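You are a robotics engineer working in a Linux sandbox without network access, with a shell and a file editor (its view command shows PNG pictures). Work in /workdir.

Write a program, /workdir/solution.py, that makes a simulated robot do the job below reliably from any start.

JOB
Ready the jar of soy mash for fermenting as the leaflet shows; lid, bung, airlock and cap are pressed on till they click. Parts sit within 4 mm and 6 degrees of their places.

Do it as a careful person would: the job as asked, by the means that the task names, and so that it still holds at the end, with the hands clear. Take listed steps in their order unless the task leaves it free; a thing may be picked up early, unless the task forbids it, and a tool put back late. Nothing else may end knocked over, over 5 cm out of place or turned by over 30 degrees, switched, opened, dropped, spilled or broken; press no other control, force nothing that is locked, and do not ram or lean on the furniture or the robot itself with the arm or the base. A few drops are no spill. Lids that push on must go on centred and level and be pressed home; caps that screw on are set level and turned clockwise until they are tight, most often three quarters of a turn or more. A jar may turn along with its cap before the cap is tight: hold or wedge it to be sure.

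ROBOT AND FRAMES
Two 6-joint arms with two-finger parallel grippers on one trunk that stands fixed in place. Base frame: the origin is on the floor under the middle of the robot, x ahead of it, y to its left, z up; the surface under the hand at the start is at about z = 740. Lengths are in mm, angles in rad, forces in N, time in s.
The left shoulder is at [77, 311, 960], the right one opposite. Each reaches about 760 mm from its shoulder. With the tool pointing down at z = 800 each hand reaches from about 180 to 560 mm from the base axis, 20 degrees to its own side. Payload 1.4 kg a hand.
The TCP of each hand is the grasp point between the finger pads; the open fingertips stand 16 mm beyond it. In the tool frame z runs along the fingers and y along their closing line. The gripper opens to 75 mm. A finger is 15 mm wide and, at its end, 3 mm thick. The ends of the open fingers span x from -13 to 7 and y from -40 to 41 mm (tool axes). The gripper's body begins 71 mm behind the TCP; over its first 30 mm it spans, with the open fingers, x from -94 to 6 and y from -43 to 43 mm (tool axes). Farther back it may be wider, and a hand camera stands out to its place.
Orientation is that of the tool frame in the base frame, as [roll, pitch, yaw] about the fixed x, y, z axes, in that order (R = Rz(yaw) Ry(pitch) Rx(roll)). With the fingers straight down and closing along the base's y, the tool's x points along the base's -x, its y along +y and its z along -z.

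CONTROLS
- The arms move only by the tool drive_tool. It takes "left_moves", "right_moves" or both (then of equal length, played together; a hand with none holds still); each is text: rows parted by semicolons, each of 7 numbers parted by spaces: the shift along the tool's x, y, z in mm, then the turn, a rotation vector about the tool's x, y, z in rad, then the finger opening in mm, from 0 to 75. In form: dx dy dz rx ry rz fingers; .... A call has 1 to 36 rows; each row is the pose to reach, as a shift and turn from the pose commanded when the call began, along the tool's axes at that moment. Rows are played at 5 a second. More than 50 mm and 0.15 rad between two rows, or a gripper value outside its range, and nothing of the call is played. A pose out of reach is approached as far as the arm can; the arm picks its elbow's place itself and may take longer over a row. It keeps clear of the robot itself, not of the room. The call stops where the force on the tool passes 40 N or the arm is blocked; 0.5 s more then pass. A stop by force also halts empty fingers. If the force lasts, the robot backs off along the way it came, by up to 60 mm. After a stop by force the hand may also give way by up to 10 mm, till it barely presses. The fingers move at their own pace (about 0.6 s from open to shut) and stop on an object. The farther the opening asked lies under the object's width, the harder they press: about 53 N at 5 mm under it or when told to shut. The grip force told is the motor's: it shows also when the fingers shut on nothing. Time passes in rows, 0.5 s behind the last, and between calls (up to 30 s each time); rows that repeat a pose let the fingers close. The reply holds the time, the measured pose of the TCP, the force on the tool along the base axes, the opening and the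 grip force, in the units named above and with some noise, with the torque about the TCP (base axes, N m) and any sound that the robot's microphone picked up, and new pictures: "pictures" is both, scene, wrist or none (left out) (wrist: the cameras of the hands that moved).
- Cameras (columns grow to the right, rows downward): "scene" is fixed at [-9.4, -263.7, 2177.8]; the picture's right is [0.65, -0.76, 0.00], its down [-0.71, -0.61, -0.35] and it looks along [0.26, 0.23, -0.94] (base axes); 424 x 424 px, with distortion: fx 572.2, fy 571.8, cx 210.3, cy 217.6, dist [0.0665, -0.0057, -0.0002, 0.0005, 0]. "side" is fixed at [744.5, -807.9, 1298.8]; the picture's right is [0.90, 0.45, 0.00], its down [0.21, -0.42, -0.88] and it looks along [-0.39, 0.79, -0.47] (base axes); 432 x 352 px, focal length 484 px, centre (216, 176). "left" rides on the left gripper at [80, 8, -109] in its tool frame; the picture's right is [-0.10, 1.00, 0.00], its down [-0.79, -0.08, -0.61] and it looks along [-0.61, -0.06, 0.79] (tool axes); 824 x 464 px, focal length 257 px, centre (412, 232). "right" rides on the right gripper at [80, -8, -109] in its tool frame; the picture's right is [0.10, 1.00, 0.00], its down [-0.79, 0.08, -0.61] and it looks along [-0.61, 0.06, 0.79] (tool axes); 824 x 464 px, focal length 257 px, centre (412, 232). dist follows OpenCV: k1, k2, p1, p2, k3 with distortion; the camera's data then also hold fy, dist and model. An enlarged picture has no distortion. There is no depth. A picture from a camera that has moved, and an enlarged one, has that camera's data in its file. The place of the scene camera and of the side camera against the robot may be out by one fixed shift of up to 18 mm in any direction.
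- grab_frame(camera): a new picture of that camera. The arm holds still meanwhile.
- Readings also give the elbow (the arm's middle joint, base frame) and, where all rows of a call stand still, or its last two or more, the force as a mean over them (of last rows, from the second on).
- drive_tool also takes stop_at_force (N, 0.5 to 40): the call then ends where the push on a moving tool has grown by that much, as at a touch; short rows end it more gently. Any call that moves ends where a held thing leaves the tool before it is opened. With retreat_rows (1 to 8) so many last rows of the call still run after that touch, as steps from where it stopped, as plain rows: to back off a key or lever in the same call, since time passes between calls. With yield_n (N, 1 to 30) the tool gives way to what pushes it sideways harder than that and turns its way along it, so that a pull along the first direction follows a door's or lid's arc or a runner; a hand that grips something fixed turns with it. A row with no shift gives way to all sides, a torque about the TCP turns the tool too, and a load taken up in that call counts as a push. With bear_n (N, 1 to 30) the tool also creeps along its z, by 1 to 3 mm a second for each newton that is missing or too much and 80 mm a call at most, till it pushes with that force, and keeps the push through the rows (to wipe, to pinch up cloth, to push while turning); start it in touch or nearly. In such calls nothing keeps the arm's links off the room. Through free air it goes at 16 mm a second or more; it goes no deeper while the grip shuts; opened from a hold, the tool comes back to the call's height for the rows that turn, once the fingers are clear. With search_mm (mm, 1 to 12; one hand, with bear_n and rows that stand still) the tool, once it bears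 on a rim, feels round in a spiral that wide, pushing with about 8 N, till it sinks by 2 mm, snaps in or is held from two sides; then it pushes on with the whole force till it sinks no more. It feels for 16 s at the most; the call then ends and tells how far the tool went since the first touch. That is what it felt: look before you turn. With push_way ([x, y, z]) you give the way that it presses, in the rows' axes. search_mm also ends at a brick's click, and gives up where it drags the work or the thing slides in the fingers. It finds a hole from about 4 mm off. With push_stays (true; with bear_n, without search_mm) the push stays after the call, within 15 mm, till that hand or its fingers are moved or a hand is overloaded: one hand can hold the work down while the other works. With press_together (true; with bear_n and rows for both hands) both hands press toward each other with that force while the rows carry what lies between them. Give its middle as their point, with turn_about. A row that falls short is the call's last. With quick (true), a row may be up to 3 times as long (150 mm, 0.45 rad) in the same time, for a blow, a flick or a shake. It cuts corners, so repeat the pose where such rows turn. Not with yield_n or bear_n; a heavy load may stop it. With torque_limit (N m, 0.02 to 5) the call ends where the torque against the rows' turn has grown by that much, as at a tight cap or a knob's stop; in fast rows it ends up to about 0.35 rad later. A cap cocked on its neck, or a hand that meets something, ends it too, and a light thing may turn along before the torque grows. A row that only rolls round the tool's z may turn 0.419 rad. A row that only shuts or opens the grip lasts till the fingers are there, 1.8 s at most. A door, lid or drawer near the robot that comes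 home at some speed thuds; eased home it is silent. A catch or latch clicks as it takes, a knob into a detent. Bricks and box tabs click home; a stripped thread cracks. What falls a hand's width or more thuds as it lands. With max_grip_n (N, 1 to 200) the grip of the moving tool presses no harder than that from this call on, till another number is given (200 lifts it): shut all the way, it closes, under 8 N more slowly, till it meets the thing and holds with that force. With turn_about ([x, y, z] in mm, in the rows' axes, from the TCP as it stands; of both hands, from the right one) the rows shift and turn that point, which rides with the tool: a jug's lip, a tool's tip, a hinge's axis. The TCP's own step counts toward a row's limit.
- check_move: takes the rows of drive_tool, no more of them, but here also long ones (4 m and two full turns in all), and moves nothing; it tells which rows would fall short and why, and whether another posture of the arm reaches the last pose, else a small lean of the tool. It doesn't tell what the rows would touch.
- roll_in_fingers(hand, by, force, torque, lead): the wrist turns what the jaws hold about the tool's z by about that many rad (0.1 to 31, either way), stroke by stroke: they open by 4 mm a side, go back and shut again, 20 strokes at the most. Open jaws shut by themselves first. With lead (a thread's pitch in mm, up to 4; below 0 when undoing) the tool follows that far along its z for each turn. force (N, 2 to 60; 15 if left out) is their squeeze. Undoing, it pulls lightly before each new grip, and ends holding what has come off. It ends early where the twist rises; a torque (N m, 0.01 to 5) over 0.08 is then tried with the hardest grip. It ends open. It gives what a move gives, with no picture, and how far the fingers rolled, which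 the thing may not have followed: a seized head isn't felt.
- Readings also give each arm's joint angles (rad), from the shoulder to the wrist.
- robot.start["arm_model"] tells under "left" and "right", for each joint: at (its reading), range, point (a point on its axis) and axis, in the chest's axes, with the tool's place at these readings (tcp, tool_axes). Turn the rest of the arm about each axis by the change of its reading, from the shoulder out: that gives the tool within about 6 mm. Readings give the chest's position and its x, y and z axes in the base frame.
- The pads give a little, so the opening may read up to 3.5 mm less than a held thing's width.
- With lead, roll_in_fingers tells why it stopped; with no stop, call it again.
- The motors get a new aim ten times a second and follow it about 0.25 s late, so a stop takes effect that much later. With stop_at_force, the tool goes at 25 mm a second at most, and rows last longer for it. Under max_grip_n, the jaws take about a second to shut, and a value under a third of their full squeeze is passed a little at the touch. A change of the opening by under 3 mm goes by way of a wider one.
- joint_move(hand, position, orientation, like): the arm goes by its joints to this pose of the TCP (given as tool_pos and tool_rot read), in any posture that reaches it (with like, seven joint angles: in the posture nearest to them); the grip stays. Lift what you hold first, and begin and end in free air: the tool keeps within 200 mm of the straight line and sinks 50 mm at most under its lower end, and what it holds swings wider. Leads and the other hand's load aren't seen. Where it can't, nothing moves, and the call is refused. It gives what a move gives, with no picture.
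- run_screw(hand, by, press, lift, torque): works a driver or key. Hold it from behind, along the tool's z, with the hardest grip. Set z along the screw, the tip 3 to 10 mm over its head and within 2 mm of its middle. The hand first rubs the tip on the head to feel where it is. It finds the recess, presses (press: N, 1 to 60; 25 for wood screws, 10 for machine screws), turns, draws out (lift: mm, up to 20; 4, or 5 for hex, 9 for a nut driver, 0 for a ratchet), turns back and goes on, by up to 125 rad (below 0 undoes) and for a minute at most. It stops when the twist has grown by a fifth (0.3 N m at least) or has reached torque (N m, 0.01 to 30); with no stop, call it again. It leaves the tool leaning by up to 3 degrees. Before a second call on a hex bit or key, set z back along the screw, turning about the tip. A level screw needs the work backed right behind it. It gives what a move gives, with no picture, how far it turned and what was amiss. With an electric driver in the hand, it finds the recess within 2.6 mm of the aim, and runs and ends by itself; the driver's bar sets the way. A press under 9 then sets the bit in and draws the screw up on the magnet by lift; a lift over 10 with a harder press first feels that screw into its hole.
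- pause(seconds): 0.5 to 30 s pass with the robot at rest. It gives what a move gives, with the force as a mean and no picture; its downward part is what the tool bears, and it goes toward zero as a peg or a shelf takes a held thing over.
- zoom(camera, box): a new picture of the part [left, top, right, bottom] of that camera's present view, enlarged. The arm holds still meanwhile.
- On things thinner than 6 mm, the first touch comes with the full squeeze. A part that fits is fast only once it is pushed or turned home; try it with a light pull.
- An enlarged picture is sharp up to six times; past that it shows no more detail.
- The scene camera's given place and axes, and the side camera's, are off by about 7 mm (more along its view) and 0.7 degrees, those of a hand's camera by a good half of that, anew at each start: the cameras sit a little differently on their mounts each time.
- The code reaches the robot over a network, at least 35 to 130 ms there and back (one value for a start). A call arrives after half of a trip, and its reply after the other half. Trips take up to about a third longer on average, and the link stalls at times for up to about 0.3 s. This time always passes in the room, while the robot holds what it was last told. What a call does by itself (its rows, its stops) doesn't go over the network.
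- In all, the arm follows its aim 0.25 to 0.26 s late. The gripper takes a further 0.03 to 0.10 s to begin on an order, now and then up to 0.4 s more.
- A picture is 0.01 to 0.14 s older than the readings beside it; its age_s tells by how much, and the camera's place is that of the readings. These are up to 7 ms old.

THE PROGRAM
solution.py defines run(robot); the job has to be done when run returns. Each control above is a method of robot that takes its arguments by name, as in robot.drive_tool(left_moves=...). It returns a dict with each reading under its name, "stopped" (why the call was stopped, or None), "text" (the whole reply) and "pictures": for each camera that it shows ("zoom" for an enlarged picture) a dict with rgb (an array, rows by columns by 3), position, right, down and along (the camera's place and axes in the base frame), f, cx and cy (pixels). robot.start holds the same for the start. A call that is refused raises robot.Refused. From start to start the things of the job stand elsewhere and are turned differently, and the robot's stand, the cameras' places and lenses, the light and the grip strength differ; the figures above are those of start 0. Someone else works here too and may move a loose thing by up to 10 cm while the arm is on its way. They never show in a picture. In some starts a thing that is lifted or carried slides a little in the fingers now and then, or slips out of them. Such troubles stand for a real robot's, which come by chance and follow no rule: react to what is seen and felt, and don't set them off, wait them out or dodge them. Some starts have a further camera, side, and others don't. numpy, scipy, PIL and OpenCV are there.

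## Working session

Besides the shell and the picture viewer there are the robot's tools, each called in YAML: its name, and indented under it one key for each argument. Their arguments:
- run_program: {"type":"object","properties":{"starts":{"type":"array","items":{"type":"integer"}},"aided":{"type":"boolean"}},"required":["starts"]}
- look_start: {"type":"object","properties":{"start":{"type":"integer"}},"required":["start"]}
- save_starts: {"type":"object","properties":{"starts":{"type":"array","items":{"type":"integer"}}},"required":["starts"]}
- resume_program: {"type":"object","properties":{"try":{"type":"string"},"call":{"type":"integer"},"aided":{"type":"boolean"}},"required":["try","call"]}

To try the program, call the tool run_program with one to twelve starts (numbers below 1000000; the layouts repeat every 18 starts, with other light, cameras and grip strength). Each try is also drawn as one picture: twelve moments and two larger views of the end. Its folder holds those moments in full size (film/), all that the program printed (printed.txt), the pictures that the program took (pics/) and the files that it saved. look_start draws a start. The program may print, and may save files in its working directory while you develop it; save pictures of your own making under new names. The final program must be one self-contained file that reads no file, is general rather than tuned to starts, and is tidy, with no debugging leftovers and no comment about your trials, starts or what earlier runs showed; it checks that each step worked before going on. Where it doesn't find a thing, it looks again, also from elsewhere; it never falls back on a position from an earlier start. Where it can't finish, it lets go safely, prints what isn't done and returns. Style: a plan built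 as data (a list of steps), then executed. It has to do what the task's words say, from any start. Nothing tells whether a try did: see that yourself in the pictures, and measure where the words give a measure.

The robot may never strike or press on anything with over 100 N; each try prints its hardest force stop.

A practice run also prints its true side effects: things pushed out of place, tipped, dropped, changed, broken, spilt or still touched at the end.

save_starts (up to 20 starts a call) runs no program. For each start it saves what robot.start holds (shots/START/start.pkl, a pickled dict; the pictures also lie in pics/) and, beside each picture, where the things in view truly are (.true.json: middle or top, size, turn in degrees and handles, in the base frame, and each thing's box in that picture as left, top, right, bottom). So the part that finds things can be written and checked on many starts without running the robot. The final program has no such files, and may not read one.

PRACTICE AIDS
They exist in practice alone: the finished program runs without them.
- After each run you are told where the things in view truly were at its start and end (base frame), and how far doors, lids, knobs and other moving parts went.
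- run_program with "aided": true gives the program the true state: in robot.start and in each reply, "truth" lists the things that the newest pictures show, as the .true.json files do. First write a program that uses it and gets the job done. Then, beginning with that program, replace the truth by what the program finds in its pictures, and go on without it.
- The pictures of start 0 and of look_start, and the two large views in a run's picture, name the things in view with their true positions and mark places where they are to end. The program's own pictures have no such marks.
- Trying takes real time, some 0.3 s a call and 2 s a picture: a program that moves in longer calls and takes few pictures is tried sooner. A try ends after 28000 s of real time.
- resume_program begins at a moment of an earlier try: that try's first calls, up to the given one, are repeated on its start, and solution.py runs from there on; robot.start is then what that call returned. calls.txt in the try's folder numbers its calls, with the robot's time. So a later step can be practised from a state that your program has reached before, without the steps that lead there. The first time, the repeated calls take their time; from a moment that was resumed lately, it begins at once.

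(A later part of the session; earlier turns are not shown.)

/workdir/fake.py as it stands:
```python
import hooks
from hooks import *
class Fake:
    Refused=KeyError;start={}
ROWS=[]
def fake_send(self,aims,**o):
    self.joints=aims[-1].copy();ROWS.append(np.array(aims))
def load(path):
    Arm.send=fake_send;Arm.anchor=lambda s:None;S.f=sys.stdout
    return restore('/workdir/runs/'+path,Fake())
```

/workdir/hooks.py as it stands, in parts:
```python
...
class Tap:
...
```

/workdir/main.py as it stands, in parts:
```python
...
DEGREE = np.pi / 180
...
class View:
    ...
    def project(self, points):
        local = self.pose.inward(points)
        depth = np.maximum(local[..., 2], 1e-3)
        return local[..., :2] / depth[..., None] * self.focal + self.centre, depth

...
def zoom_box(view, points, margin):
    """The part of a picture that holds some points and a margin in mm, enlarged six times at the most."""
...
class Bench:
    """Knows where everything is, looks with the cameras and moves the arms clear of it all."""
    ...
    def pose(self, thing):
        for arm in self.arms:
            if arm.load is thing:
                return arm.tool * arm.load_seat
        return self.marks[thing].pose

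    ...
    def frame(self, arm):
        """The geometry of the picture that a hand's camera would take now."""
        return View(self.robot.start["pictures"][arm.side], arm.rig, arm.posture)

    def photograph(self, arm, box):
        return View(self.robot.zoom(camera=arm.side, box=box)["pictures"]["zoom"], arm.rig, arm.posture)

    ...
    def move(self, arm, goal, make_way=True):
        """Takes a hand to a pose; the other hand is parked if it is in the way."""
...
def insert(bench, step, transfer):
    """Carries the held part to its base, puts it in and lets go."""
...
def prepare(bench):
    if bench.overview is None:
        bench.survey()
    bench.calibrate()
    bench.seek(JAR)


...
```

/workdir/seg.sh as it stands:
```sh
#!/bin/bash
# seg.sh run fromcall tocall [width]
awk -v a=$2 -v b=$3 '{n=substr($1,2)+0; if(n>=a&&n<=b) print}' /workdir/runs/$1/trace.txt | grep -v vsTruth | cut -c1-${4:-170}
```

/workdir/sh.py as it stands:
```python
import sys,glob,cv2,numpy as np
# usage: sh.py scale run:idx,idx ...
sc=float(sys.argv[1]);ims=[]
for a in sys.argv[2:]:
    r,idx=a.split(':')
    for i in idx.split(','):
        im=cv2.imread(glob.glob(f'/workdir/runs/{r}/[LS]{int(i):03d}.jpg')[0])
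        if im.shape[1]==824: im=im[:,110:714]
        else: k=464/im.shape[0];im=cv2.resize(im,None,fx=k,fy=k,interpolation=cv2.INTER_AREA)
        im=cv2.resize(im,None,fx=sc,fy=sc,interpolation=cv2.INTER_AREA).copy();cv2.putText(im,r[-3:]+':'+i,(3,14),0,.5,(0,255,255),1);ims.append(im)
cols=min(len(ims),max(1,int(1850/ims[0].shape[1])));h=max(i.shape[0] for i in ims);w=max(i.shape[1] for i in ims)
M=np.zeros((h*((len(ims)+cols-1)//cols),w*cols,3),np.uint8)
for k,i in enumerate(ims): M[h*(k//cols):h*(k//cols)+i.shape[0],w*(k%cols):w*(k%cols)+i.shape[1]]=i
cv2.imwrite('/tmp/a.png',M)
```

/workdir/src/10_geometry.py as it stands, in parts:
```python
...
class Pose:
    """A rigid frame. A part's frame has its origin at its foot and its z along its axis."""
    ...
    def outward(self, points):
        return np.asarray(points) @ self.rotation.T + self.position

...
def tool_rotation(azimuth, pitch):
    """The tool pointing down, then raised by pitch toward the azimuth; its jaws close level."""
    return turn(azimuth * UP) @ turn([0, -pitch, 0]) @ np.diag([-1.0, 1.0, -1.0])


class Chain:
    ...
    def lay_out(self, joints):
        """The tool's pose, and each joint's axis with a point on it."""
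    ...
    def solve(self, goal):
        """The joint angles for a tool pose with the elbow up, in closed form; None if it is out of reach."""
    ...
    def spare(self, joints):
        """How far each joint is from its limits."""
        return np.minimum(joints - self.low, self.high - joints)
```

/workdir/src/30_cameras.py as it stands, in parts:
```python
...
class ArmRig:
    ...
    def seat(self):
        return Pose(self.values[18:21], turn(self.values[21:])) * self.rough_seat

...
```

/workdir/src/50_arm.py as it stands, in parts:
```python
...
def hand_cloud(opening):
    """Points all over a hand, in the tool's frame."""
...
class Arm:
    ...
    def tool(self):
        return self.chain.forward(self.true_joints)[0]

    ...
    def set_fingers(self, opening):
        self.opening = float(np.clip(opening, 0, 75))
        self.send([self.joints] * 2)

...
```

View /tmp/a.png

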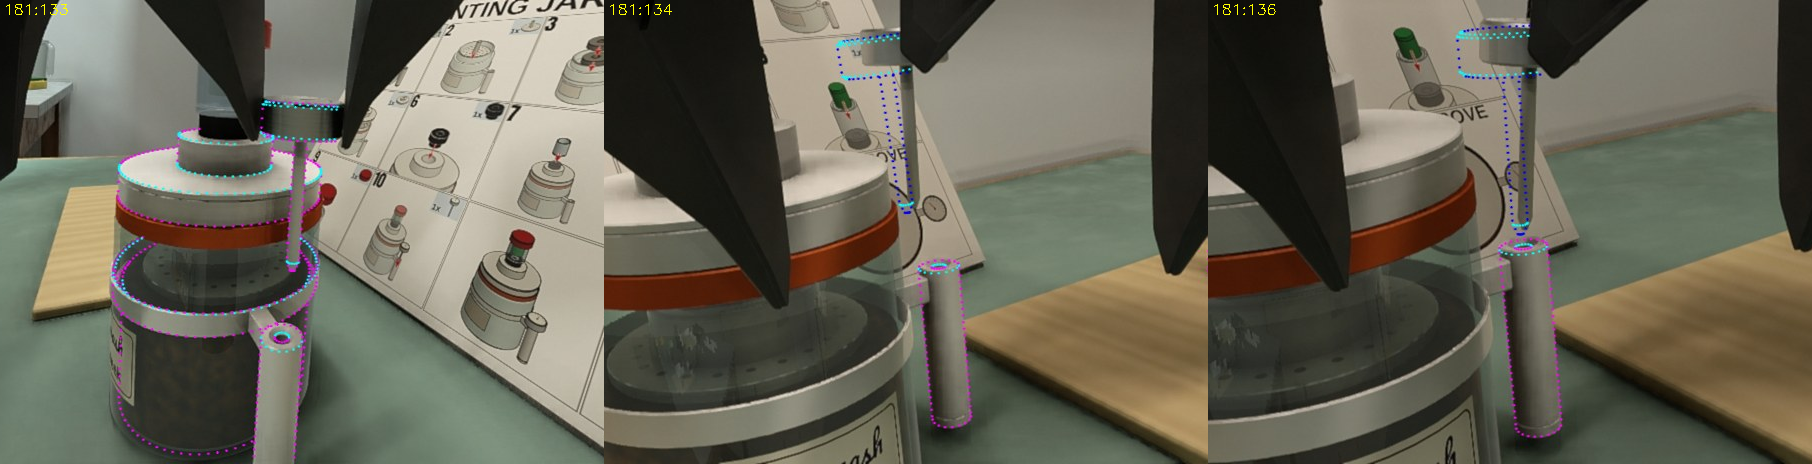

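```bash
cd /workdir; awk '$1>=593 && $1<=626' runs/045_start181/kicks.txt | cut -c1-100; echo;  awk '$1>=416 && $1<=449' runs/045_start183/kicks.txt | cut -c1-100; grep "plan therm" runs/045_start18[13]/trace.txt | cut -c1-200
```

```text
593 r - 0.0 19.3 0.0 -37.6 -3.7 0.0 | -1.7 1.6 -2.5 4.2 -0.2 4.2 | 4.2 27.0 21.1 14.5 17.9 9.4
594 r - 0.0 18.3 0.0 -37.7 -5.2 0.0 | 0.4 -0.6 0.8 0.0 -0.2 2.7 | 4.2 32.0 21.1 19.5 21.4 9.4
595 r - 0.0 18.6 0.0 -39.0 -3.9 0.0 | 0.4 3.0 -3.5 3.6 -0.0 7.2 | 4.2 37.0 21.1 24.5 26.4 9.4
596 r - 0.0 19.2 0.0 -39.3 -0.0 0.0 | 0.8 -0.2 1.5 -1.9 2.0 3.2 | 4.2 42.0 21.1 29.5 28.0 9.4
597 r - 0.0 18.7 0.0 -39.7 -0.0 0.0 | 0.5 1.6 -0.4 0.3 1.6 2.7 | 4.2 47.0 21.1 34.5 28.0 9.4
598 r - 0.0 18.0 0.0 -39.8 -0.0 0.0 | 2.4 -1.6 5.0 -6.3 5.7 3.3 | 4.2 52.0 21.1 36.0 28.0 9.4
599 r - 0.0 17.6 0.0 -41.5 -4.2 0.0 | 1.5 -0.5 0.4 -0.1 0.3 3.9 | 4.2 56.0 21.1 36.0 28.0 9.4
600 r - 0.0 19.1 0.0 -42.2 -0.0 0.0 | 2.6 1.1 1.1 -1.8 4.2 5.8 | 4.2 56.0 21.1 36.0 28.0 9.4
601 r - -5.5 18.7 -5.1 -30.6 -16.9 -40.3 | -1.1 2.9 -8.8 14.6 -2.4 -10.5 | 4.2 56.0 21.1 36.0 28.0 9
602 r - 0.0 23.2 0.0 -43.0 -0.0 0.0 | 3.6 4.5 -2.2 4.6 8.5 9.9 | 8.6 56.0 17.3 36.0 28.0 14.4
603 r - -7.8 11.0 5.6 -47.9 -22.9 -39.9 | -2.5 -2.3 -0.9 0.2 -0.3 -10.7 | 8.6 56.0 19.0 36.0 28.0 14
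604 r - -5.4 13.3 6.4 -47.9 -22.7 -30.4 | -1.5 -2.4 5.1 -8.4 0.8 -8.6 | 13.6 56.0 24.0 36.0 28.0 19.
615 r ometer 0.0 -0.0 0.0 -8.9 -10.1 0.0 | -0.4 0.2 -2.1 -12.8 -8.3 -0.5 | 17.4 26.6 17.3 36.0 28.0 
616 r ometer 0.0 -0.0 0.0 6.1 -2.9 0.0 | -2.3 -1.4 4.3 1.9 -8.9 1.3 | 17.4 26.6 17.3 4.9 28.0 24.0
617 r ometer 0.0 0.0 0.0 -2.1 0.0 0.0 | -0.6 0.1 0.9 -12.6 0.7 -0.2 | 17.4 26.6 17.3 32.2 23.0 24.0
618 r ometer 0.0 -0.0 0.0 9.1 -1.2 0.0 | -0.7 -0.2 0.9 5.3 -3.1 1.2 | 17.4 26.6 17.3 9.1 23.0 24.0
619 r ometer 0.0 0.0 0.0 3.9 0.0 0.0 | -0.7 0.2 0.2 0.8 -1.5 -0.6 | 17.4 26.6 17.3 12.8 21.1 24.0
620 r ometer 0.0 0.0 0.0 2.6 0.0 0.0 | 0.3 0.7 -1.8 8.5 0.4 -0.3 | 17.4 26.6 17.3 15.9 21.1 24.0
621 r ometer 0.0 0.0 0.0 -3.5 0.0 0.0 | -0.7 -0.8 1.2 -4.9 -0.1 0.6 | 17.4 26.6 17.3 27.2 21.1 24.0
622 r ometer 0.0 0.0 0.0 -2.2 -0.0 0.0 | -0.2 0.7 -0.5 -6.6 0.3 -0.2 | 17.4 26.6 17.3 25.8 21.1 24.0
623 r ometer 0.0 0.0 0.0 5.0 -1.8 0.0 | 0.1 0.4 -1.0 11.7 -1.9 1.4 | 17.4 26.6 17.3 10.9 21.1 24.0
624 r ometer 0.0 0.0 0.0 -3.9 0.0 0.0 | -0.4 -0.4 1.0 -1.7 -0.5 -0.7 | 17.4 26.6 17.3 21.4 21.0 24.0
625 r ometer 0.0 0.0 0.0 -3.5 0.0 0.0 | -0.9 -0.5 -0.2 -2.6 1.9 -0.9 | 17.4 26.6 17.3 23.7 21.0 24.0
626 r ometer 0.0 0.0 0.0 -0.9 -4.0 0.0 | -1.3 0.5 0.4 -8.2 -7.7 1.1 | 17.4 26.6 17.3 24.5 21.0 24.0

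416 r - 0.0 6.6 0.0 -0.0 -7.0 0.0 | -1.5 0.4 -0.1 0.2 -0.8 -0.9 | 6.3 14.3 14.0 19.1 8.4 8.4
417 r - 0.0 0.0 0.0 -0.0 -8.4 0.0 | -1.3 0.4 -0.7 0.8 -1.1 1.4 | 6.3 35.3 14.0 19.1 13.4 8.4
418 r - 0.0 0.0 0.0 -0.0 -8.6 0.0 | 0.4 0.3 -0.8 -0.2 -3.3 1.3 | 6.3 35.3 14.0 19.1 18.4 8.4
419 r - 0.0 5.6 0.0 -0.0 -4.4 0.0 | 1.6 -0.1 -1.3 -0.9 -0.5 1.6 | 6.3 19.3 14.0 19.1 23.4 8.4
420 r - 0.0 7.7 0.0 0.0 -0.0 0.0 | -2.2 3.2 -3.6 4.1 -0.3 1.4 | 6.3 24.3 14.0 19.1 27.3 8.4
421 r - 0.0 6.5 0.0 -0.0 -3.7 0.0 | 0.1 2.1 -3.5 5.5 -1.1 2.4 | 6.3 28.8 14.0 19.1 27.3 8.4
422 r - 0.0 7.6 0.0 -0.0 -0.0 0.0 | -0.3 1.7 -4.8 6.4 0.8 -1.0 | 6.3 33.1 14.0 19.1 28.0 8.4
423 r - 0.0 10.0 0.0 -2.8 -3.4 0.0 | -1.0 0.8 -1.0 0.8 -1.3 1.6 | 6.3 38.1 14.0 19.1 28.0 8.4
424 r - 0.0 9.6 0.0 -2.8 -0.0 0.0 | -0.2 0.9 -1.8 2.4 1.7 -0.2 | 6.3 43.1 14.0 22.7 28.0 8.4
425 r - 0.0 10.2 0.0 -3.2 -5.1 0.0 | -0.1 1.0 -1.7 0.7 0.1 -0.1 | 6.3 48.1 14.0 27.7 28.0 8.4
426 r - 0.0 10.7 0.0 -0.0 -5.4 0.0 | 0.5 7.2 -11.1 15.2 -0.4 0.8 | 6.3 53.1 14.0 31.6 28.0 8.4
427 r - 0.0 14.0 0.0 -4.6 -4.3 0.0 | -0.9 5.0 -9.1 13.3 -1.1 1.8 | 6.3 56.0 14.0 31.6 28.0 8.4
438 r ometer 0.0 7.5 0.0 2.1 2.3 0.0 | 0.7 27.0 2.8 -9.1 5.3 1.6 | 6.3 56.0 14.0 9.6 9.3 8.4
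439 r ometer 0.0 -20.1 0.0 8.9 -0.0 0.0 | 0.9 -19.4 -2.0 5.0 -1.8 -0.4 | 6.3 35.3 14.0 14.6 28.0 8.4
440 r ometer 0.0 -0.0 0.0 5.0 3.5 0.0 | 0.3 0.7 -4.1 13.9 3.5 1.1 | 6.3 36.0 14.0 18.4 6.3 8.4
441 r ometer 0.0 0.0 0.0 -4.6 1.1 0.0 | 0.1 -2.1 3.1 -10.0 0.5 -0.8 | 6.3 36.0 14.0 36.0 6.3 8.4
442 r ometer 0.0 0.0 0.0 3.1 0.0 0.0 | -1.0 1.4 -2.3 7.9 0.9 1.7 | 6.3 36.0 14.0 13.4 28.0 8.4
443 r ometer 0.0 0.0 0.0 -3.8 -2.4 0.0 | 0.6 0.7 -1.2 -4.2 -2.7 -0.3 | 6.3 36.0 14.0 31.0 28.0 8.4
444 r ometer 0.0 0.0 0.0 2.6 1.9 0.0 | -0.8 -0.3 -0.1 6.6 0.0 1.5 | 6.3 36.0 14.0 8.6 6.9 8.4
445 r ometer 0.0 0.0 0.0 -5.1 0.0 0.0 | 0.1 -1.7 2.1 -14.1 0.1 -0.0 | 6.3 36.0 14.0 30.6 27.7 8.4
446 r ometer 0.0 0.0 0.0 7.6 0.0 0.0 | 0.7 -0.3 0.6 -0.5 0.5 0.6 | 6.3 36.0 14.0 4.7 27.7 8.4
447 r ometer 0.0 0.0 0.0 7.8 1.9 0.0 | -1.9 1.1 -2.9 11.6 2.3 0.5 | 6.3 36.0 14.0 9.7 8.7 8.4
448 r ometer 0.0 0.0 0.0 -2.5 -5.3 0.0 | 0.4 1.0 -2.1 2.4 -9.1 -0.3 | 6.3 36.0 14.0 25.6 27.7 8.4
449 r ometer 0.0 0.0 0.0 -2.5 5.0 0.0 | -0.2 -0.3 1.2 -5.1 3.0 0.3 | 6.3 36.0 14.0 30.5 8.4 8.4
runs/045_start181/trace.txt:[571 1399] plan thermometer right STAGE c9.7 h28 ph-132 [ 278. -210.  787.] az81 p48 -> [ 280. -320.  764.] az90 p42
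runs/045_start181/trace.txt:[587 1484] plan thermometer right final c2.2 h60 ph48 [ 279. -274.  764.] az-95 p42 -> [ 525. -119.  864.] az60 p48
runs/045_start183/trace.txt:[393 941] plan thermometer right final c7.6 h60 ph66 [ 629. -311.  773.] az55 p30 -> [561. -12. 862.] az60 p66
runs/045_start183/trace.txt:[396 956] plan thermometer right STAGE c10.7 h28 ph96 [ 627. -339.  775.] az21 p13 -> [ 264. -308.  767.] az60 p6
runs/045_start183/trace.txt:[411 1035] plan thermometer right final c2.1 h60 ph48 [ 282. -274.  762.] az-120 p42 -> [562. -10. 864.] az60 p48
```

```bash
cd /workdir; ./seg.sh 045_start181 571 596 170 ; grep -A1 -E "^\[(58[0-9]|59[0-9]) .*look" runs/045_start181/trace.txt | grep vsTr;  ./seg.sh 045_start183 393 416 170; grep -A1 -E "^\[(4[01][0-9]|39[0-9]) .*look" runs/045_start183/trace.txt | grep vsTr
```

```text
[571 1399] fingers 75 -> 74.9 tool [520.7 -39.1 980.3] F [ 0.8  0.1 -0.1]
[571 1399] === STEP 9 thermometer real 2587 cpu 601
[571 1399] plan thermometer right STAGE c9.7 h28 ph-132 [ 278. -210.  787.] az81 p48 -> [ 280. -320.  764.] az90 p42
[574 1439] look L131 r mometer q0.87 d[0.5 0.6 0.5]; jar q0.83; lid q0.90; ng ring q0.97; sleeve q0.88; float q0.72
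[578 1456] settle n=2 [ 0.6  0.6  0.5 -0.2 -0.1  0.2]
[579 1456] fingers 0 -> 3.6 tool [ 278.3 -210.2  786.8] F [ 1.3 -0.3  0.1]
[580 1458] comes_loose True [ 0.4  0.9 17.5]
[585 1480] fingers 24 -> 23.7 tool [ 278.8 -322.7  765.2] F [-0.5 -0.3 -0.5]
[587 1484] fingers 75 -> 74.6 tool [ 278.  -323.1  790.9] F [ 1.3 -0.1 -0.7]
[587 1484] plan thermometer right final c2.2 h60 ph48 [ 279. -274.  764.] az-95 p42 -> [ 525. -119.  864.] az60 p48
[590 1499] look L132 r mometer q0.73 d[ 0.   2.6 -3.2]
[590 1499]        mometer vsTruth [-13.7   2.9  -2. ] tilt 90.3/90.0
[393 941] fingers 75 -> 74.8 tool [550.6  68.  977.5] F [-1.4 -1.1 -0.1]
[393 941] === STEP 9 thermometer real 1777 cpu 363
[393 941] plan thermometer right final c7.6 h60 ph66 [ 629. -311.  773.] az55 p30 -> [561. -12. 862.] az60 p66
[396 956] look L095 r mometer q0.85 d[  -3.7 -121.7    0. ]; ow post q0.84
[396 956] plan thermometer right STAGE c10.7 h28 ph96 [ 627. -339.  775.] az21 p13 -> [ 264. -308.  767.] az60 p6
[399 997] look L096 r mometer q0.76 d[-0.  -0.3 -0.8]; ow post q0.86
[402 1010] settle n=1 [ 0.6  0.1  0.  -0.2 -0.4  0.1]
[403 1011] fingers 0 -> 3.8 tool [ 626.9 -340.1  774.3] F [-2.3 -0.3  0.2]
[404 1013] comes_loose True [-0.1 -0.8 11.3]
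[409 1032] fingers 24 -> 23.4 tool [ 261.1 -308.7  766.2] F [-0.9  0.4  0.1]
[411 1035] fingers 75 -> 74.4 tool [ 262.8 -308.6  791.7] F [-1.2  0.   0.1]
[411 1035] plan thermometer right final c2.1 h60 ph48 [ 282. -274.  762.] az-120 p42 -> [562. -10. 864.] az60 p48
[413 1042] look L097 r mometer q0.69 d[-0.6  0.7  0. ]
[396 956]        mometer vsTruth [ 7.   8.  -0.9] tilt 90.3/90.0
[399 997]        mometer vsTruth [ 7.   7.6 -1.8] tilt 90.6/90.0
[413 1042]        mometer vsTruth [8.8 5.1 0.2] tilt 89.8/90.0
```

```bash
cd /workdir; python3 sh.py 1 045_start181:132 045_start183:97,96; ls runs/045_start181/film | head -20
```

```text
00_0s.png
01_67s.png
02_129s.png
03_188s.png
04_281s.png
05_394s.png
06_589s.png
07_816s.png
08_1013s.png
09_1162s.png
10_1437s.png
11_1622s.png
```

View /tmp/a.png

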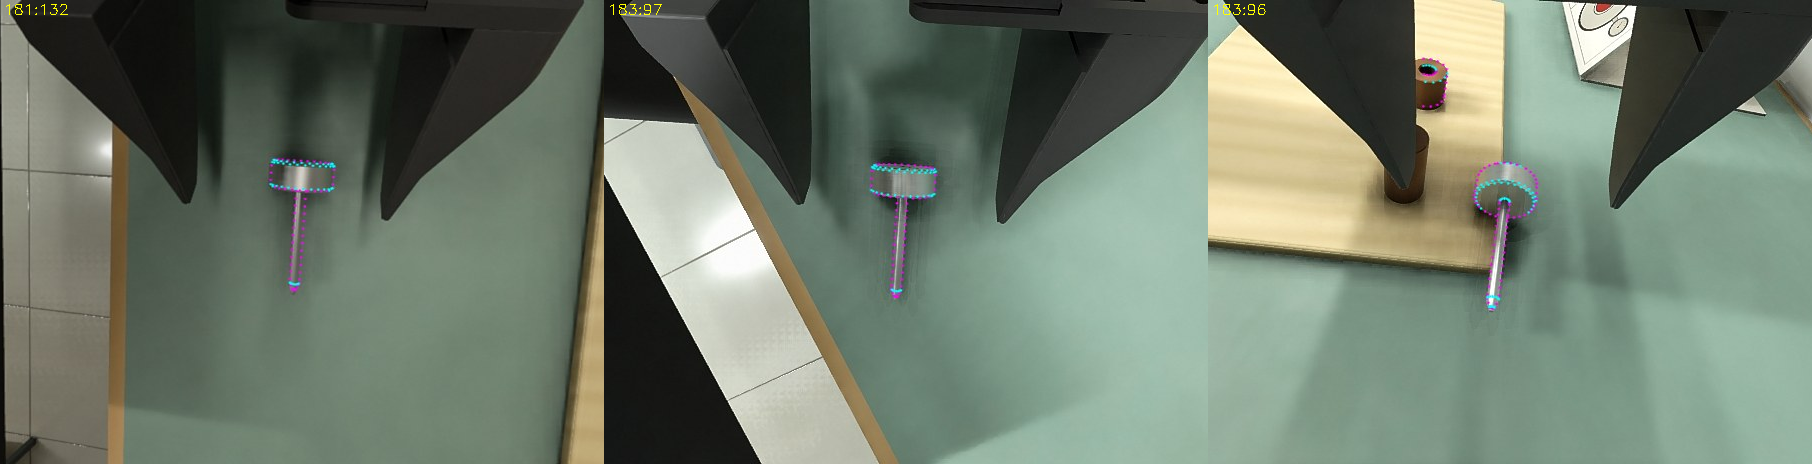

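```bash
cd /workdir; cat > t30.py <<'EOF'
from fake import *
for f in '045_start181/L131','045_start181/L132','045_start183/L096','045_start183/L097':
    D=pickle.load(open('runs/%s.pkl'%f,'rb'))
    for d in D[1:]:
        if d['name']=='thermometer':
            m=d['match'];print(f,'cam',D[0]['pose'].position,'guess',d['guess'].at(60.5),'match',m.pose.at(60.5),'tilt %.1f'%(m.pose.tilt/DEGREE),np.sqrt(m.covariance.diagonal())*[1,1,1,57,57,57])
b=load('045_start181/ck9.pkl');a=b.arms[1]
for az,y in (-95,-274),(-120,-274):
    g=Pose([280,y,763],tool_rotation(az*DEGREE,42*DEGREE));j=a.chain.solve(g);print(j,a.chain.spare(j),a.chain.lay_out(j)[2].round())
print(a.rig.values[:6]/DEGREE,a.rig.values[6:12]*1e5,a.rig.values[12:18]*1e3,a.rig.values[18:21],a.rig.values[21:]/DEGREE)
EOF
python3 t30.py
```

```text
045_start181/L131 cam [ 263.8 -344.5  842.1] guess [ 279.3 -203.6  746.7] match [ 280.  -203.8  748.6] tilt 179.8 [ 0.5  3.4  1.6  0.8  0.6 57. ]
045_start181/L132 cam [ 299.5 -264.6  943.4] guess [ 278.5 -281.8  757.2] match [ 278.1 -279.8  750.6] tilt 90.2 [ 0.7  1.   5.1  0.7 57.   0.6]
045_start183/L096 cam [ 598.4 -423.   919.3] guess [ 632.2 -307.2  765. ] match [ 630.9 -308.6  762.8] tilt 91.1 [ 0.8  2.1  3.7  4.7 56.8  1.4]
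045_start183/L097 cam [ 296.8 -266.4  935. ] guess [ 277.9 -280.3  755.6] match [ 277.2 -279.5  756.6] tilt 89.8 [ 0.8  0.9  4.4 28.3 49.5  0.6]
[0.4 0.5 2.3 0.8 2.2 2.2] [ 2.6  1.6  0.7  0.8  0.9 -0.2] [[  60. -300.  919.]
 [  78. -291.  960.]
 [ 189. -241. 1195.]
 [ 314. -183.  984.]
 [ 320. -181.  900.]
 [ 285. -219.  890.]]
[0.3 0.6 2.2 1.  2.  2.6] [ 2.7  1.5  0.9  0.5  1.1 -0.5] [[  60. -300.  919.]
 [  79. -293.  960.]
 [ 217. -243. 1179.]
 [ 359. -192.  977.]
 [ 350. -195.  894.]
 [ 307. -226.  890.]]
[ 0.2 -0.1 -0.2  3.3 -0.4 -1. ] [0.  1.6 1.2 1.7 0.7 0. ] [ 1.3  0.2  0.2  0.7 -0.4  0.5] [-0.7 -0.4  0.1] [0.2 0.1 0.1]
```

```bash
cd /workdir; cat > solution.py <<'EOF'
import sys;sys.path.insert(0,'/workdir')
import hooks
from hooks import *
def run(robot):
    b=Bench(Tap(robot));prepare(b);l,r=b.arms
    b.move(r,Pose([400,-130,900],tool_rotation(0,10*DEGREE)))
    eye=np.array([380,200,990.]);R=tool_rotation(-88*DEGREE,58*DEGREE)
    b.move(l,Pose(eye-R@l.rig.seat.position,R))
    ims=[]
    for o in 75,40:
        r.set_fingers(o)
        f=b.frame(l);pts=r.tool.outward(hand_cloud(o));v=b.photograph(l,zoom_box(f,pts[hand_cloud(o)[:,2]>-140],15));img=cv2.resize(v.rgb,None,fx=1.5,fy=1.5,interpolation=cv2.INTER_CUBIC)
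        for p in v.project(pts)[0]*1.5: cv2.circle(img,tuple(int(x) for x in p),1,(255,0,255),-1)
        for p in v.project(r.tool.outward([[-94,o/2,-48],[-94,-o/2,-48]]))[0]*1.5: cv2.circle(img,tuple(int(x) for x in p),3,(0,255,0),-1)
        ims.append(img[::-1,::-1])
    cv2.imwrite('/tmp/a.png',cv2.cvtColor(np.vstack(ims),cv2.COLOR_RGB2BGR))
    cv2.imwrite('hand.png',cv2.cvtColor(np.vstack(ims),cv2.COLOR_RGB2BGR))
EOF
```

```text
(no output)
```

run_program:
  starts: [183]
  aided: true

```text
start 183: the program ran to its end; ended at 84 s after 39 calls; force stops 0; side effects: none; picture: runs/046_start183/film.png
truly, at the start (base frame, mm): mash jar middle [554.0, 52.0, 800.0], turned -83.0 degrees; pressing plate middle [676.0, 345.0, 763.0], turned 27.0 degrees; stoneware weight middle [473.0, 385.0, 758.0], turned -90.0 degrees; stoneware weight middle [473.0, 295.0, 758.0], turned -90.0 degrees; sealing ring middle [568.0, 215.0, 754.0], turned -90.0 degrees; airlock float middle [464.0, -41.0, 754.0], turned 8.0 degrees; dial thermometer middle [623.0, -342.0, 766.0], turned 174.0 degrees; jar lid middle [614.0, -125.0, 765.0], turned 91.0 degrees; bored bung middle [460.0, -213.0, 761.0], turned -100.0 degrees; airlock middle [399.0, -134.0, 773.0], turned 116.0 degrees; airlock cap middle [396.0, -312.0, 747.0], turned 179.0 degrees; weight board middle [533.0, 290.0, 745.0], turned -90.0 degrees
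truly, at the end (base frame, mm): mash jar middle [554.0, 52.0, 800.0], turned -83.0 degrees; pressing plate middle [676.0, 345.0, 763.0], turned 27.0 degrees; stoneware weight middle [473.0, 385.0, 758.0], turned -90.0 degrees; stoneware weight middle [473.0, 295.0, 758.0], turned -90.0 degrees; sealing ring middle [568.0, 215.0, 754.0], turned -90.0 degrees; airlock float middle [464.0, -41.0, 754.0], turned 8.0 degrees; dial thermometer middle [623.0, -342.0, 766.0], turned 174.0 degrees; jar lid middle [614.0, -125.0, 765.0], turned 91.0 degrees; bored bung middle [460.0, -213.0, 761.0], turned -100.0 degrees; airlock middle [399.0, -134.0, 773.0], turned 116.0 degrees; airlock cap middle [396.0, -312.0, 747.0], turned 179.0 degrees; airlock board middle [533.0, -210.0, 765.0], turned -90.0 degrees; weight board middle [533.0, 290.0, 745.0], turned -90.0 degrees; jar leaflet middle [789.0, 47.0, 873.0], turned -89.0 degrees
```

View /workdir/runs/046_start183/hand.png

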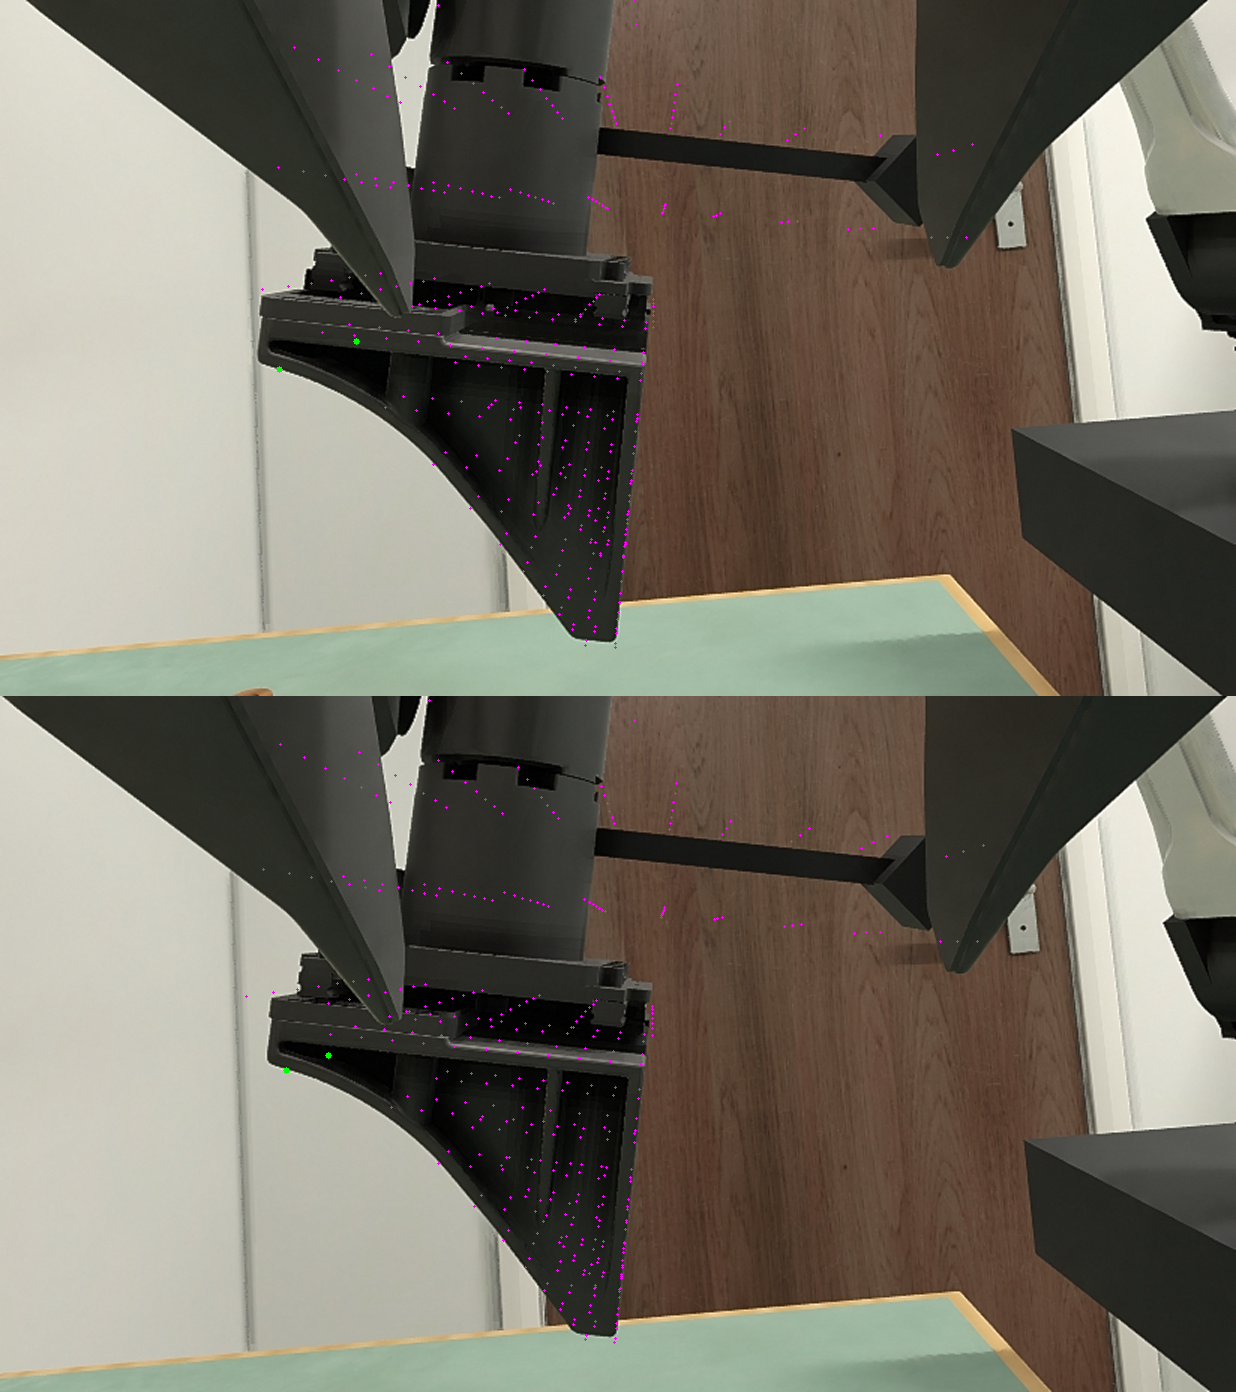

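```bash
cd /workdir; ls; wc src/*; cat src/50_arm.py
```

```text
__pycache__
ba.py
build.py
dev.py
dev_solution.py
dimfit.py
dims.py
ed.py
ev.sh
fake.py
fits004.pkl
hooks.py
kin.py
ld.py
load.py
main.py
mont.py
old
pics
plot.py
probe.py
runs
seg.sh
sh.py
shapes.py
shots
solution.py
src
start0
t1.py
t10.py
t11.py
t12.py
t13.py
t14.py
t15.py
t16.py
t17.py
t18.py
t19.py
t2.py
t20.py
t21.py
t22.py
t23.py
t24.py
t25.py
t26.py
t27.py
t28.py
t29.py
t3.py
t30.py
t4.py
t5.py
t6.py
t7.py
t8.py
t9.py
tr.sh
truths.py
vis.py
xp.py
   200    946   7924 src/10_geometry.py
   375   2568  20497 src/20_vision.py
   113    741   5282 src/25_shapes.py
    66    336   3027 src/30_cameras.py
    73    427   4352 src/35_world.py
   176   1187  10464 src/40_survey.py
   221   1343  11601 src/50_arm.py
   324   1868  17021 src/60_bench.py
   144   1015   8099 src/70_planning.py
   257   1338  11370 src/80_work.py
    55    169   1629 src/90_run.py
  2004  11938 101266 total
# ---------------------------------------------------------------------------------- arms

GRIP_POINT = np.array([1.0, 0.0, 10.0])
FINGERTIP = np.array([6.0, 0.0, 16.0])
PALM = Shape(tube(0, 65, 0, 200))
PALM_SEAT = Pose([-44, 0, -271])
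CAMERA_HOUSING = Shape(tube(0, 22, 0, 28))
CAMERA_HOUSING_SEAT = Pose([85, 0, -131])
TRUNK = [(Box(326, 960, 236), Pose([0, 0, TABLE]))] + [
    (Shape(tube(0, 64, 0, 270)), Pose([x, y, TABLE])) for x, y in ((60, 300), (0, 0), (60, -300))]
ARM_THICKNESS = 112


def hand_cloud(opening):
    """Points all over a hand, in the tool's frame."""
    sections = [Fingers(opening).section(side, back) for side in (1, -1) for back in (0, 4, 8, 13, 19, 26, 35, 46, 60, 78)]
    fingers = [np.linspace(corners[:2], corners[2:], int(np.ptp(corners[:, 0]) / 9) + 2).reshape(-1, 3) for corners in sections]
    palm = itertools.product(np.linspace(-94, 8, 6), np.linspace(-58, 58, 7), (-71, -103, -135))
    camera = itertools.product((25, 48, 71, 99), (-20, 0, 20), (-103, -131))
    wrist = itertools.product((-80, -8), (-40, 0, 40), (-170, -220, -270))
    return np.vstack([*fingers, *palm, *camera, *wrist])


HAND_SWEEP = np.vstack([hand_cloud(opening) for opening in (0, 38, 75)])
HAND = Cloud(HAND_SWEEP)


def hand_screens(tool):
    return [(PALM, tool * PALM_SEAT), (CAMERA_HOUSING, tool * CAMERA_HOUSING_SEAT)]


class Arm:
    """Moves one arm to true tool poses, making up for its calibration and its joints' friction."""

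    STIFFNESS = np.array([80, 80, 80, 10, 10, 10]) * 1000.0
    FRICTION = np.array([4.5, 14, 10, 9, 7, 6]) * 1e-3
    LEVERS = np.array([500, 450, 400, 300, 250, 200])
    SHOULDER = np.eye(6)[1]

    def __init__(self, robot, side):
        self.robot, self.side, self.partner = robot, side, None
        self.rig = ArmRig(robot.start, side)
        self.chain = self.rig.chain
        self.ways = np.ones(6)
        self.kicks = np.tile(1.4 * self.FRICTION, (2, 1))
        self.opening = 75.0
        self.clicked, self.latches = False, 0
        self.load = self.load_seat = self.hold = None
        self.misses = 0  # how often the cameras have failed to make out the load
        self.outward = 1 if side == "left" else -1
        self.parking = Pose([280, 450 * self.outward, 990], tool_rotation(0, 0))
        self.lookouts = [Pose([x, y * self.outward, 940], tool_rotation(azimuth * self.outward * DEGREE, pitch * DEGREE))
                         for x, y, azimuth, pitch in ((420, 330, 0, 12), (340, 260, 15, 30), (420, 170, -35, 28))]
        self.read(robot.start)
        self.command, self.adrift = self.reading, True

    def anchor(self):
        """Commands the very pose that was last read, so that the rows to come have a known origin."""
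        angles = Rotation.from_matrix(self.reading.rotation).as_euler("xyz")
        with contextlib.suppress(self.robot.Refused):
            reply = self.robot.joint_move(hand=self.side, position=self.reading.position.tolist(),
                                          orientation=angles.tolist(), like=np.insert(self.joints, 2, 0).tolist())
            self.command, self.adrift = self.reading, False
            self.read(reply)

    def read(self, reply):
        rotation = Rotation.from_euler("xyz", reply[self.side + "_tool_rot"]).as_matrix()
        self.reading = Pose(reply[self.side + "_tool_pos"], rotation)
        coarse = np.array(reply[self.side + "_joint angles"])[Chain.JOINTS]
        self.joints = self.chain.inverse(self.reading, coarse)
        self.width = reply[self.side + "_gripper_width"]
        self.force = np.array(reply[self.side + "_wrist_force"])
        snaps = reply["text"].count("snap") + reply["text"].count("click")
        self.clicked |= snaps > 0
        self.latches += snaps - reply["text"].count("pop")

    @property
    def true_joints(self):
        return self.rig.true_joints(self.joints, self.ways)

    @property
    def posture(self):
        return self.joints.copy(), self.ways.copy()

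    @property
    def tool(self):
        return self.chain.forward(self.true_joints)[0]

    @property
    def cloud(self):
        """Points on the hand and its load, in the tool's frame."""
        if self.load is None:
            return hand_cloud(self.opening)
        return np.vstack([hand_cloud(self.width), self.load_seat.outward(self.load.shape.skin)])

    def elbow_room(self, joints, links):
        """The room that the arm would have at some joint angles, beside the links of the other."""
        return length(self.chain.links(joints)[:, None] - links).min() - ARM_THICKNESS

    def bearing(self, joints, point, force):
        """By how much the soft joints must be aimed past their places to lift a point of the tool with a force."""
        return self.chain.forward(joints, point)[1][2] * force / self.STIFFNESS

    def send(self, aims):
        """Plays the motors' aims, one a row, with the load's weight made up for and long steps divided."""
        if self.load:
            aims = [aim + self.bearing(aim, self.load_seat.at(self.load.shape.middle), self.load.weight) for aim in aims]
        poses, commands = [], [self.chain.forward(aim.clip(self.chain.low + 0.01, self.chain.high - 0.01))[0] for aim in aims]
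        for before, after in zip([self.command] + commands, commands):
            step = before.step_to(after)
            count = int(max(length(step[:3]) / 48, length(step[3:]) / 0.14)) + 1
            poses += [before.toward(after, i / count) for i in range(1, count)] + [after]
        for first in range(0, len(poses), 36):
            batch = poses[first:first + 36]
            steps = [self.command.inverse() * pose for pose in batch]
            rows = [np.r_[step.position, turn_vector(step.rotation), self.opening] for step in steps]
            text = "; ".join(" ".join(f"{number:.5f}" for number in row) for row in rows)
            try:
                reply = self.robot.drive_tool(**{self.side + "_moves": text})
            except self.robot.Refused as refusal:
                raise Setback(f"the {self.side} arm refused a move: {refusal}") from refusal
            self.read(reply)
            if reply["stopped"] or "out of reach" in reply["text"]:
                for arm in self, self.partner:  # a stop leaves both commanded to where they are
                    arm.command, arm.adrift = arm.reading, True
                raise Setback(f"the {self.side} arm did not get there ({reply['stopped'] or 'out of reach'})")
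            self.command = batch[-1]

    def follow(self, path):
        """Leads the joints through true angles, each aimed past its goal by its friction while it moves."""
        last, aims, lead = self.true_joints, [], np.zeros(6)
        for joints in path:
            moving = abs(joints - last) > 3e-3
            self.ways = np.where(moving, np.sign(joints - last), self.ways)
            last, lead = np.where(moving, joints, last), np.where(moving, self.ways * self.FRICTION, lead)
            aims.append(self.rig.read_joints(joints, self.ways) + lead)
        self.send(aims + [aims[-1], aims[-1] - lead])

    def reach(self, goal):
        """The true joint angles for a tool pose, or None if it lies beyond comfortable reach."""
        joints = self.chain.solve(goal)
        return joints if joints is not None and self.chain.spare(joints - self.rig.values[:6]).min() > 0.08 else None

    def nearest(self, goal, joints):
        """The true joint angles, within the limits, that come nearest to a tool pose."""
        zeros = self.rig.values[:6]
        return self.chain.inverse(goal, joints, self.chain.low + zeros + 0.04, self.chain.high + zeros - 0.04)

    def travel(self, stations):
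        """Goes through some sets of joint angles, easing in and out of each."""
        if self.adrift:
            self.anchor()
        path = []
        for start, end in zip([self.true_joints] + stations, stations):
            shares = np.linspace(0, 1, int(length((end - start) * self.LEVERS) / 25) + 3)[1:]
            path += [start + (end - start) * share ** 2 * (3 - 2 * share) for share in shares]
        self.follow(path)

    def glide(self, goal, pace=8.0):
        """Goes to a pose along a straight line."""
        tool, joints, path = self.tool, self.true_joints, []
        distance = length(tool.step_to(goal) * [1, 1, 1, 200, 200, 200])
        for share in np.linspace(0, 1, int(distance / pace) + 2)[1:]:
            joints = self.nearest(tool.toward(goal, share), joints)
            path.append(joints)
        self.follow(path)

    def settle(self, goal, point, tolerance=0.4):
        """Brings a point of the tool onto its goal, sideways exactly. Shoulder and wrist alone make the last steps."""
        aim, fine = self.joints.copy(), [1, 3, 4]
        for _ in range(12):
            tool, jacobian = self.chain.forward(self.true_joints, point)
            miss, step = (tool * Pose(point)).step_to(goal * Pose(point)), np.zeros(6)
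            if length(miss[:2]) > 5 or length(miss[3:5]) > 1.8 * DEGREE:
                step = np.linalg.solve(jacobian, miss + [0, 0, 2, 0, 0, 0])
                aim = self.joints + step
            elif length(miss[:2]) > tolerance or not -3 < miss[2] < 2:
                step[fine] = np.linalg.lstsq(jacobian[:3, fine], miss[:3], rcond=0.05)[0]
                step *= abs(step) * length(jacobian[:3].T) > [0, 2, 0, 0.6 * tolerance, 0.6 * tolerance, 0]
                aim[fine] = (self.joints + step)[fine]
            if not step.any():
                return
            self.kick(aim, step)

    def kick(self, aim, step):
        """Moves sticking joints by a small step to their aim, with a short pulse whose size is learnt."""
        before, which = self.joints, ((step > 0).astype(int), np.arange(6))
        self.send([aim + np.sign(step) * self.kicks[which], aim, aim])
        gone = self.joints - before
        self.ways = np.where(abs(gone) > 4e-3, np.sign(gone), self.ways)
        short = np.clip((step - gone) * np.sign(step), -0.005, 0.005)
        self.kicks[which] = np.clip(self.kicks[which] + short, 0, 3 * self.FRICTION)

    def dip(self, depth):
        """Lowers the fingertips by the shoulder alone, while the other joints stick."""
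        rate = -self.chain.forward(self.true_joints, FINGERTIP)[1][2] @ self.SHOULDER
        step = self.SHOULDER * (depth / rate + self.FRICTION)
        self.ways[self.SHOULDER > 0] = 1
        self.send([self.joints + step * share for share in np.linspace(0, 1, int(depth / 2) + 4)[1:]])

    def press(self, force):
        """Bears straight down with the fingertips, led by the shoulder, with a force that swells and fades."""
        push, slip = self.bearing(self.true_joints, FINGERTIP, -force), self.SHOULDER * self.FRICTION
        swell = [self.joints + push * share + slip for share in np.linspace(0, 1.25, 11).clip(max=1)]
        fade = [self.joints + push * share - slip for share in np.linspace(0.8, -0.2, 6).clip(0)]
        self.send(swell + fade + [self.joints])

    def comes_loose(self):
        """Lifts the load a little, which is a light pull if it is fast, and tells whether it came along."""
        start = self.tool
        self.glide(start.moved(16 * UP), 4)
        return self.tool.position[2] > start.position[2] + 6

    def set_fingers(self, opening):
        self.opening = float(np.clip(opening, 0, 75))
        self.send([self.joints] * 2)

    def grips(self, site):
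        """Shuts the fingers and tells whether they have something as wide as a site between them."""
        self.set_fingers(0)
        return max(site.width - 5, 0.8) < self.width < site.width + 2
```

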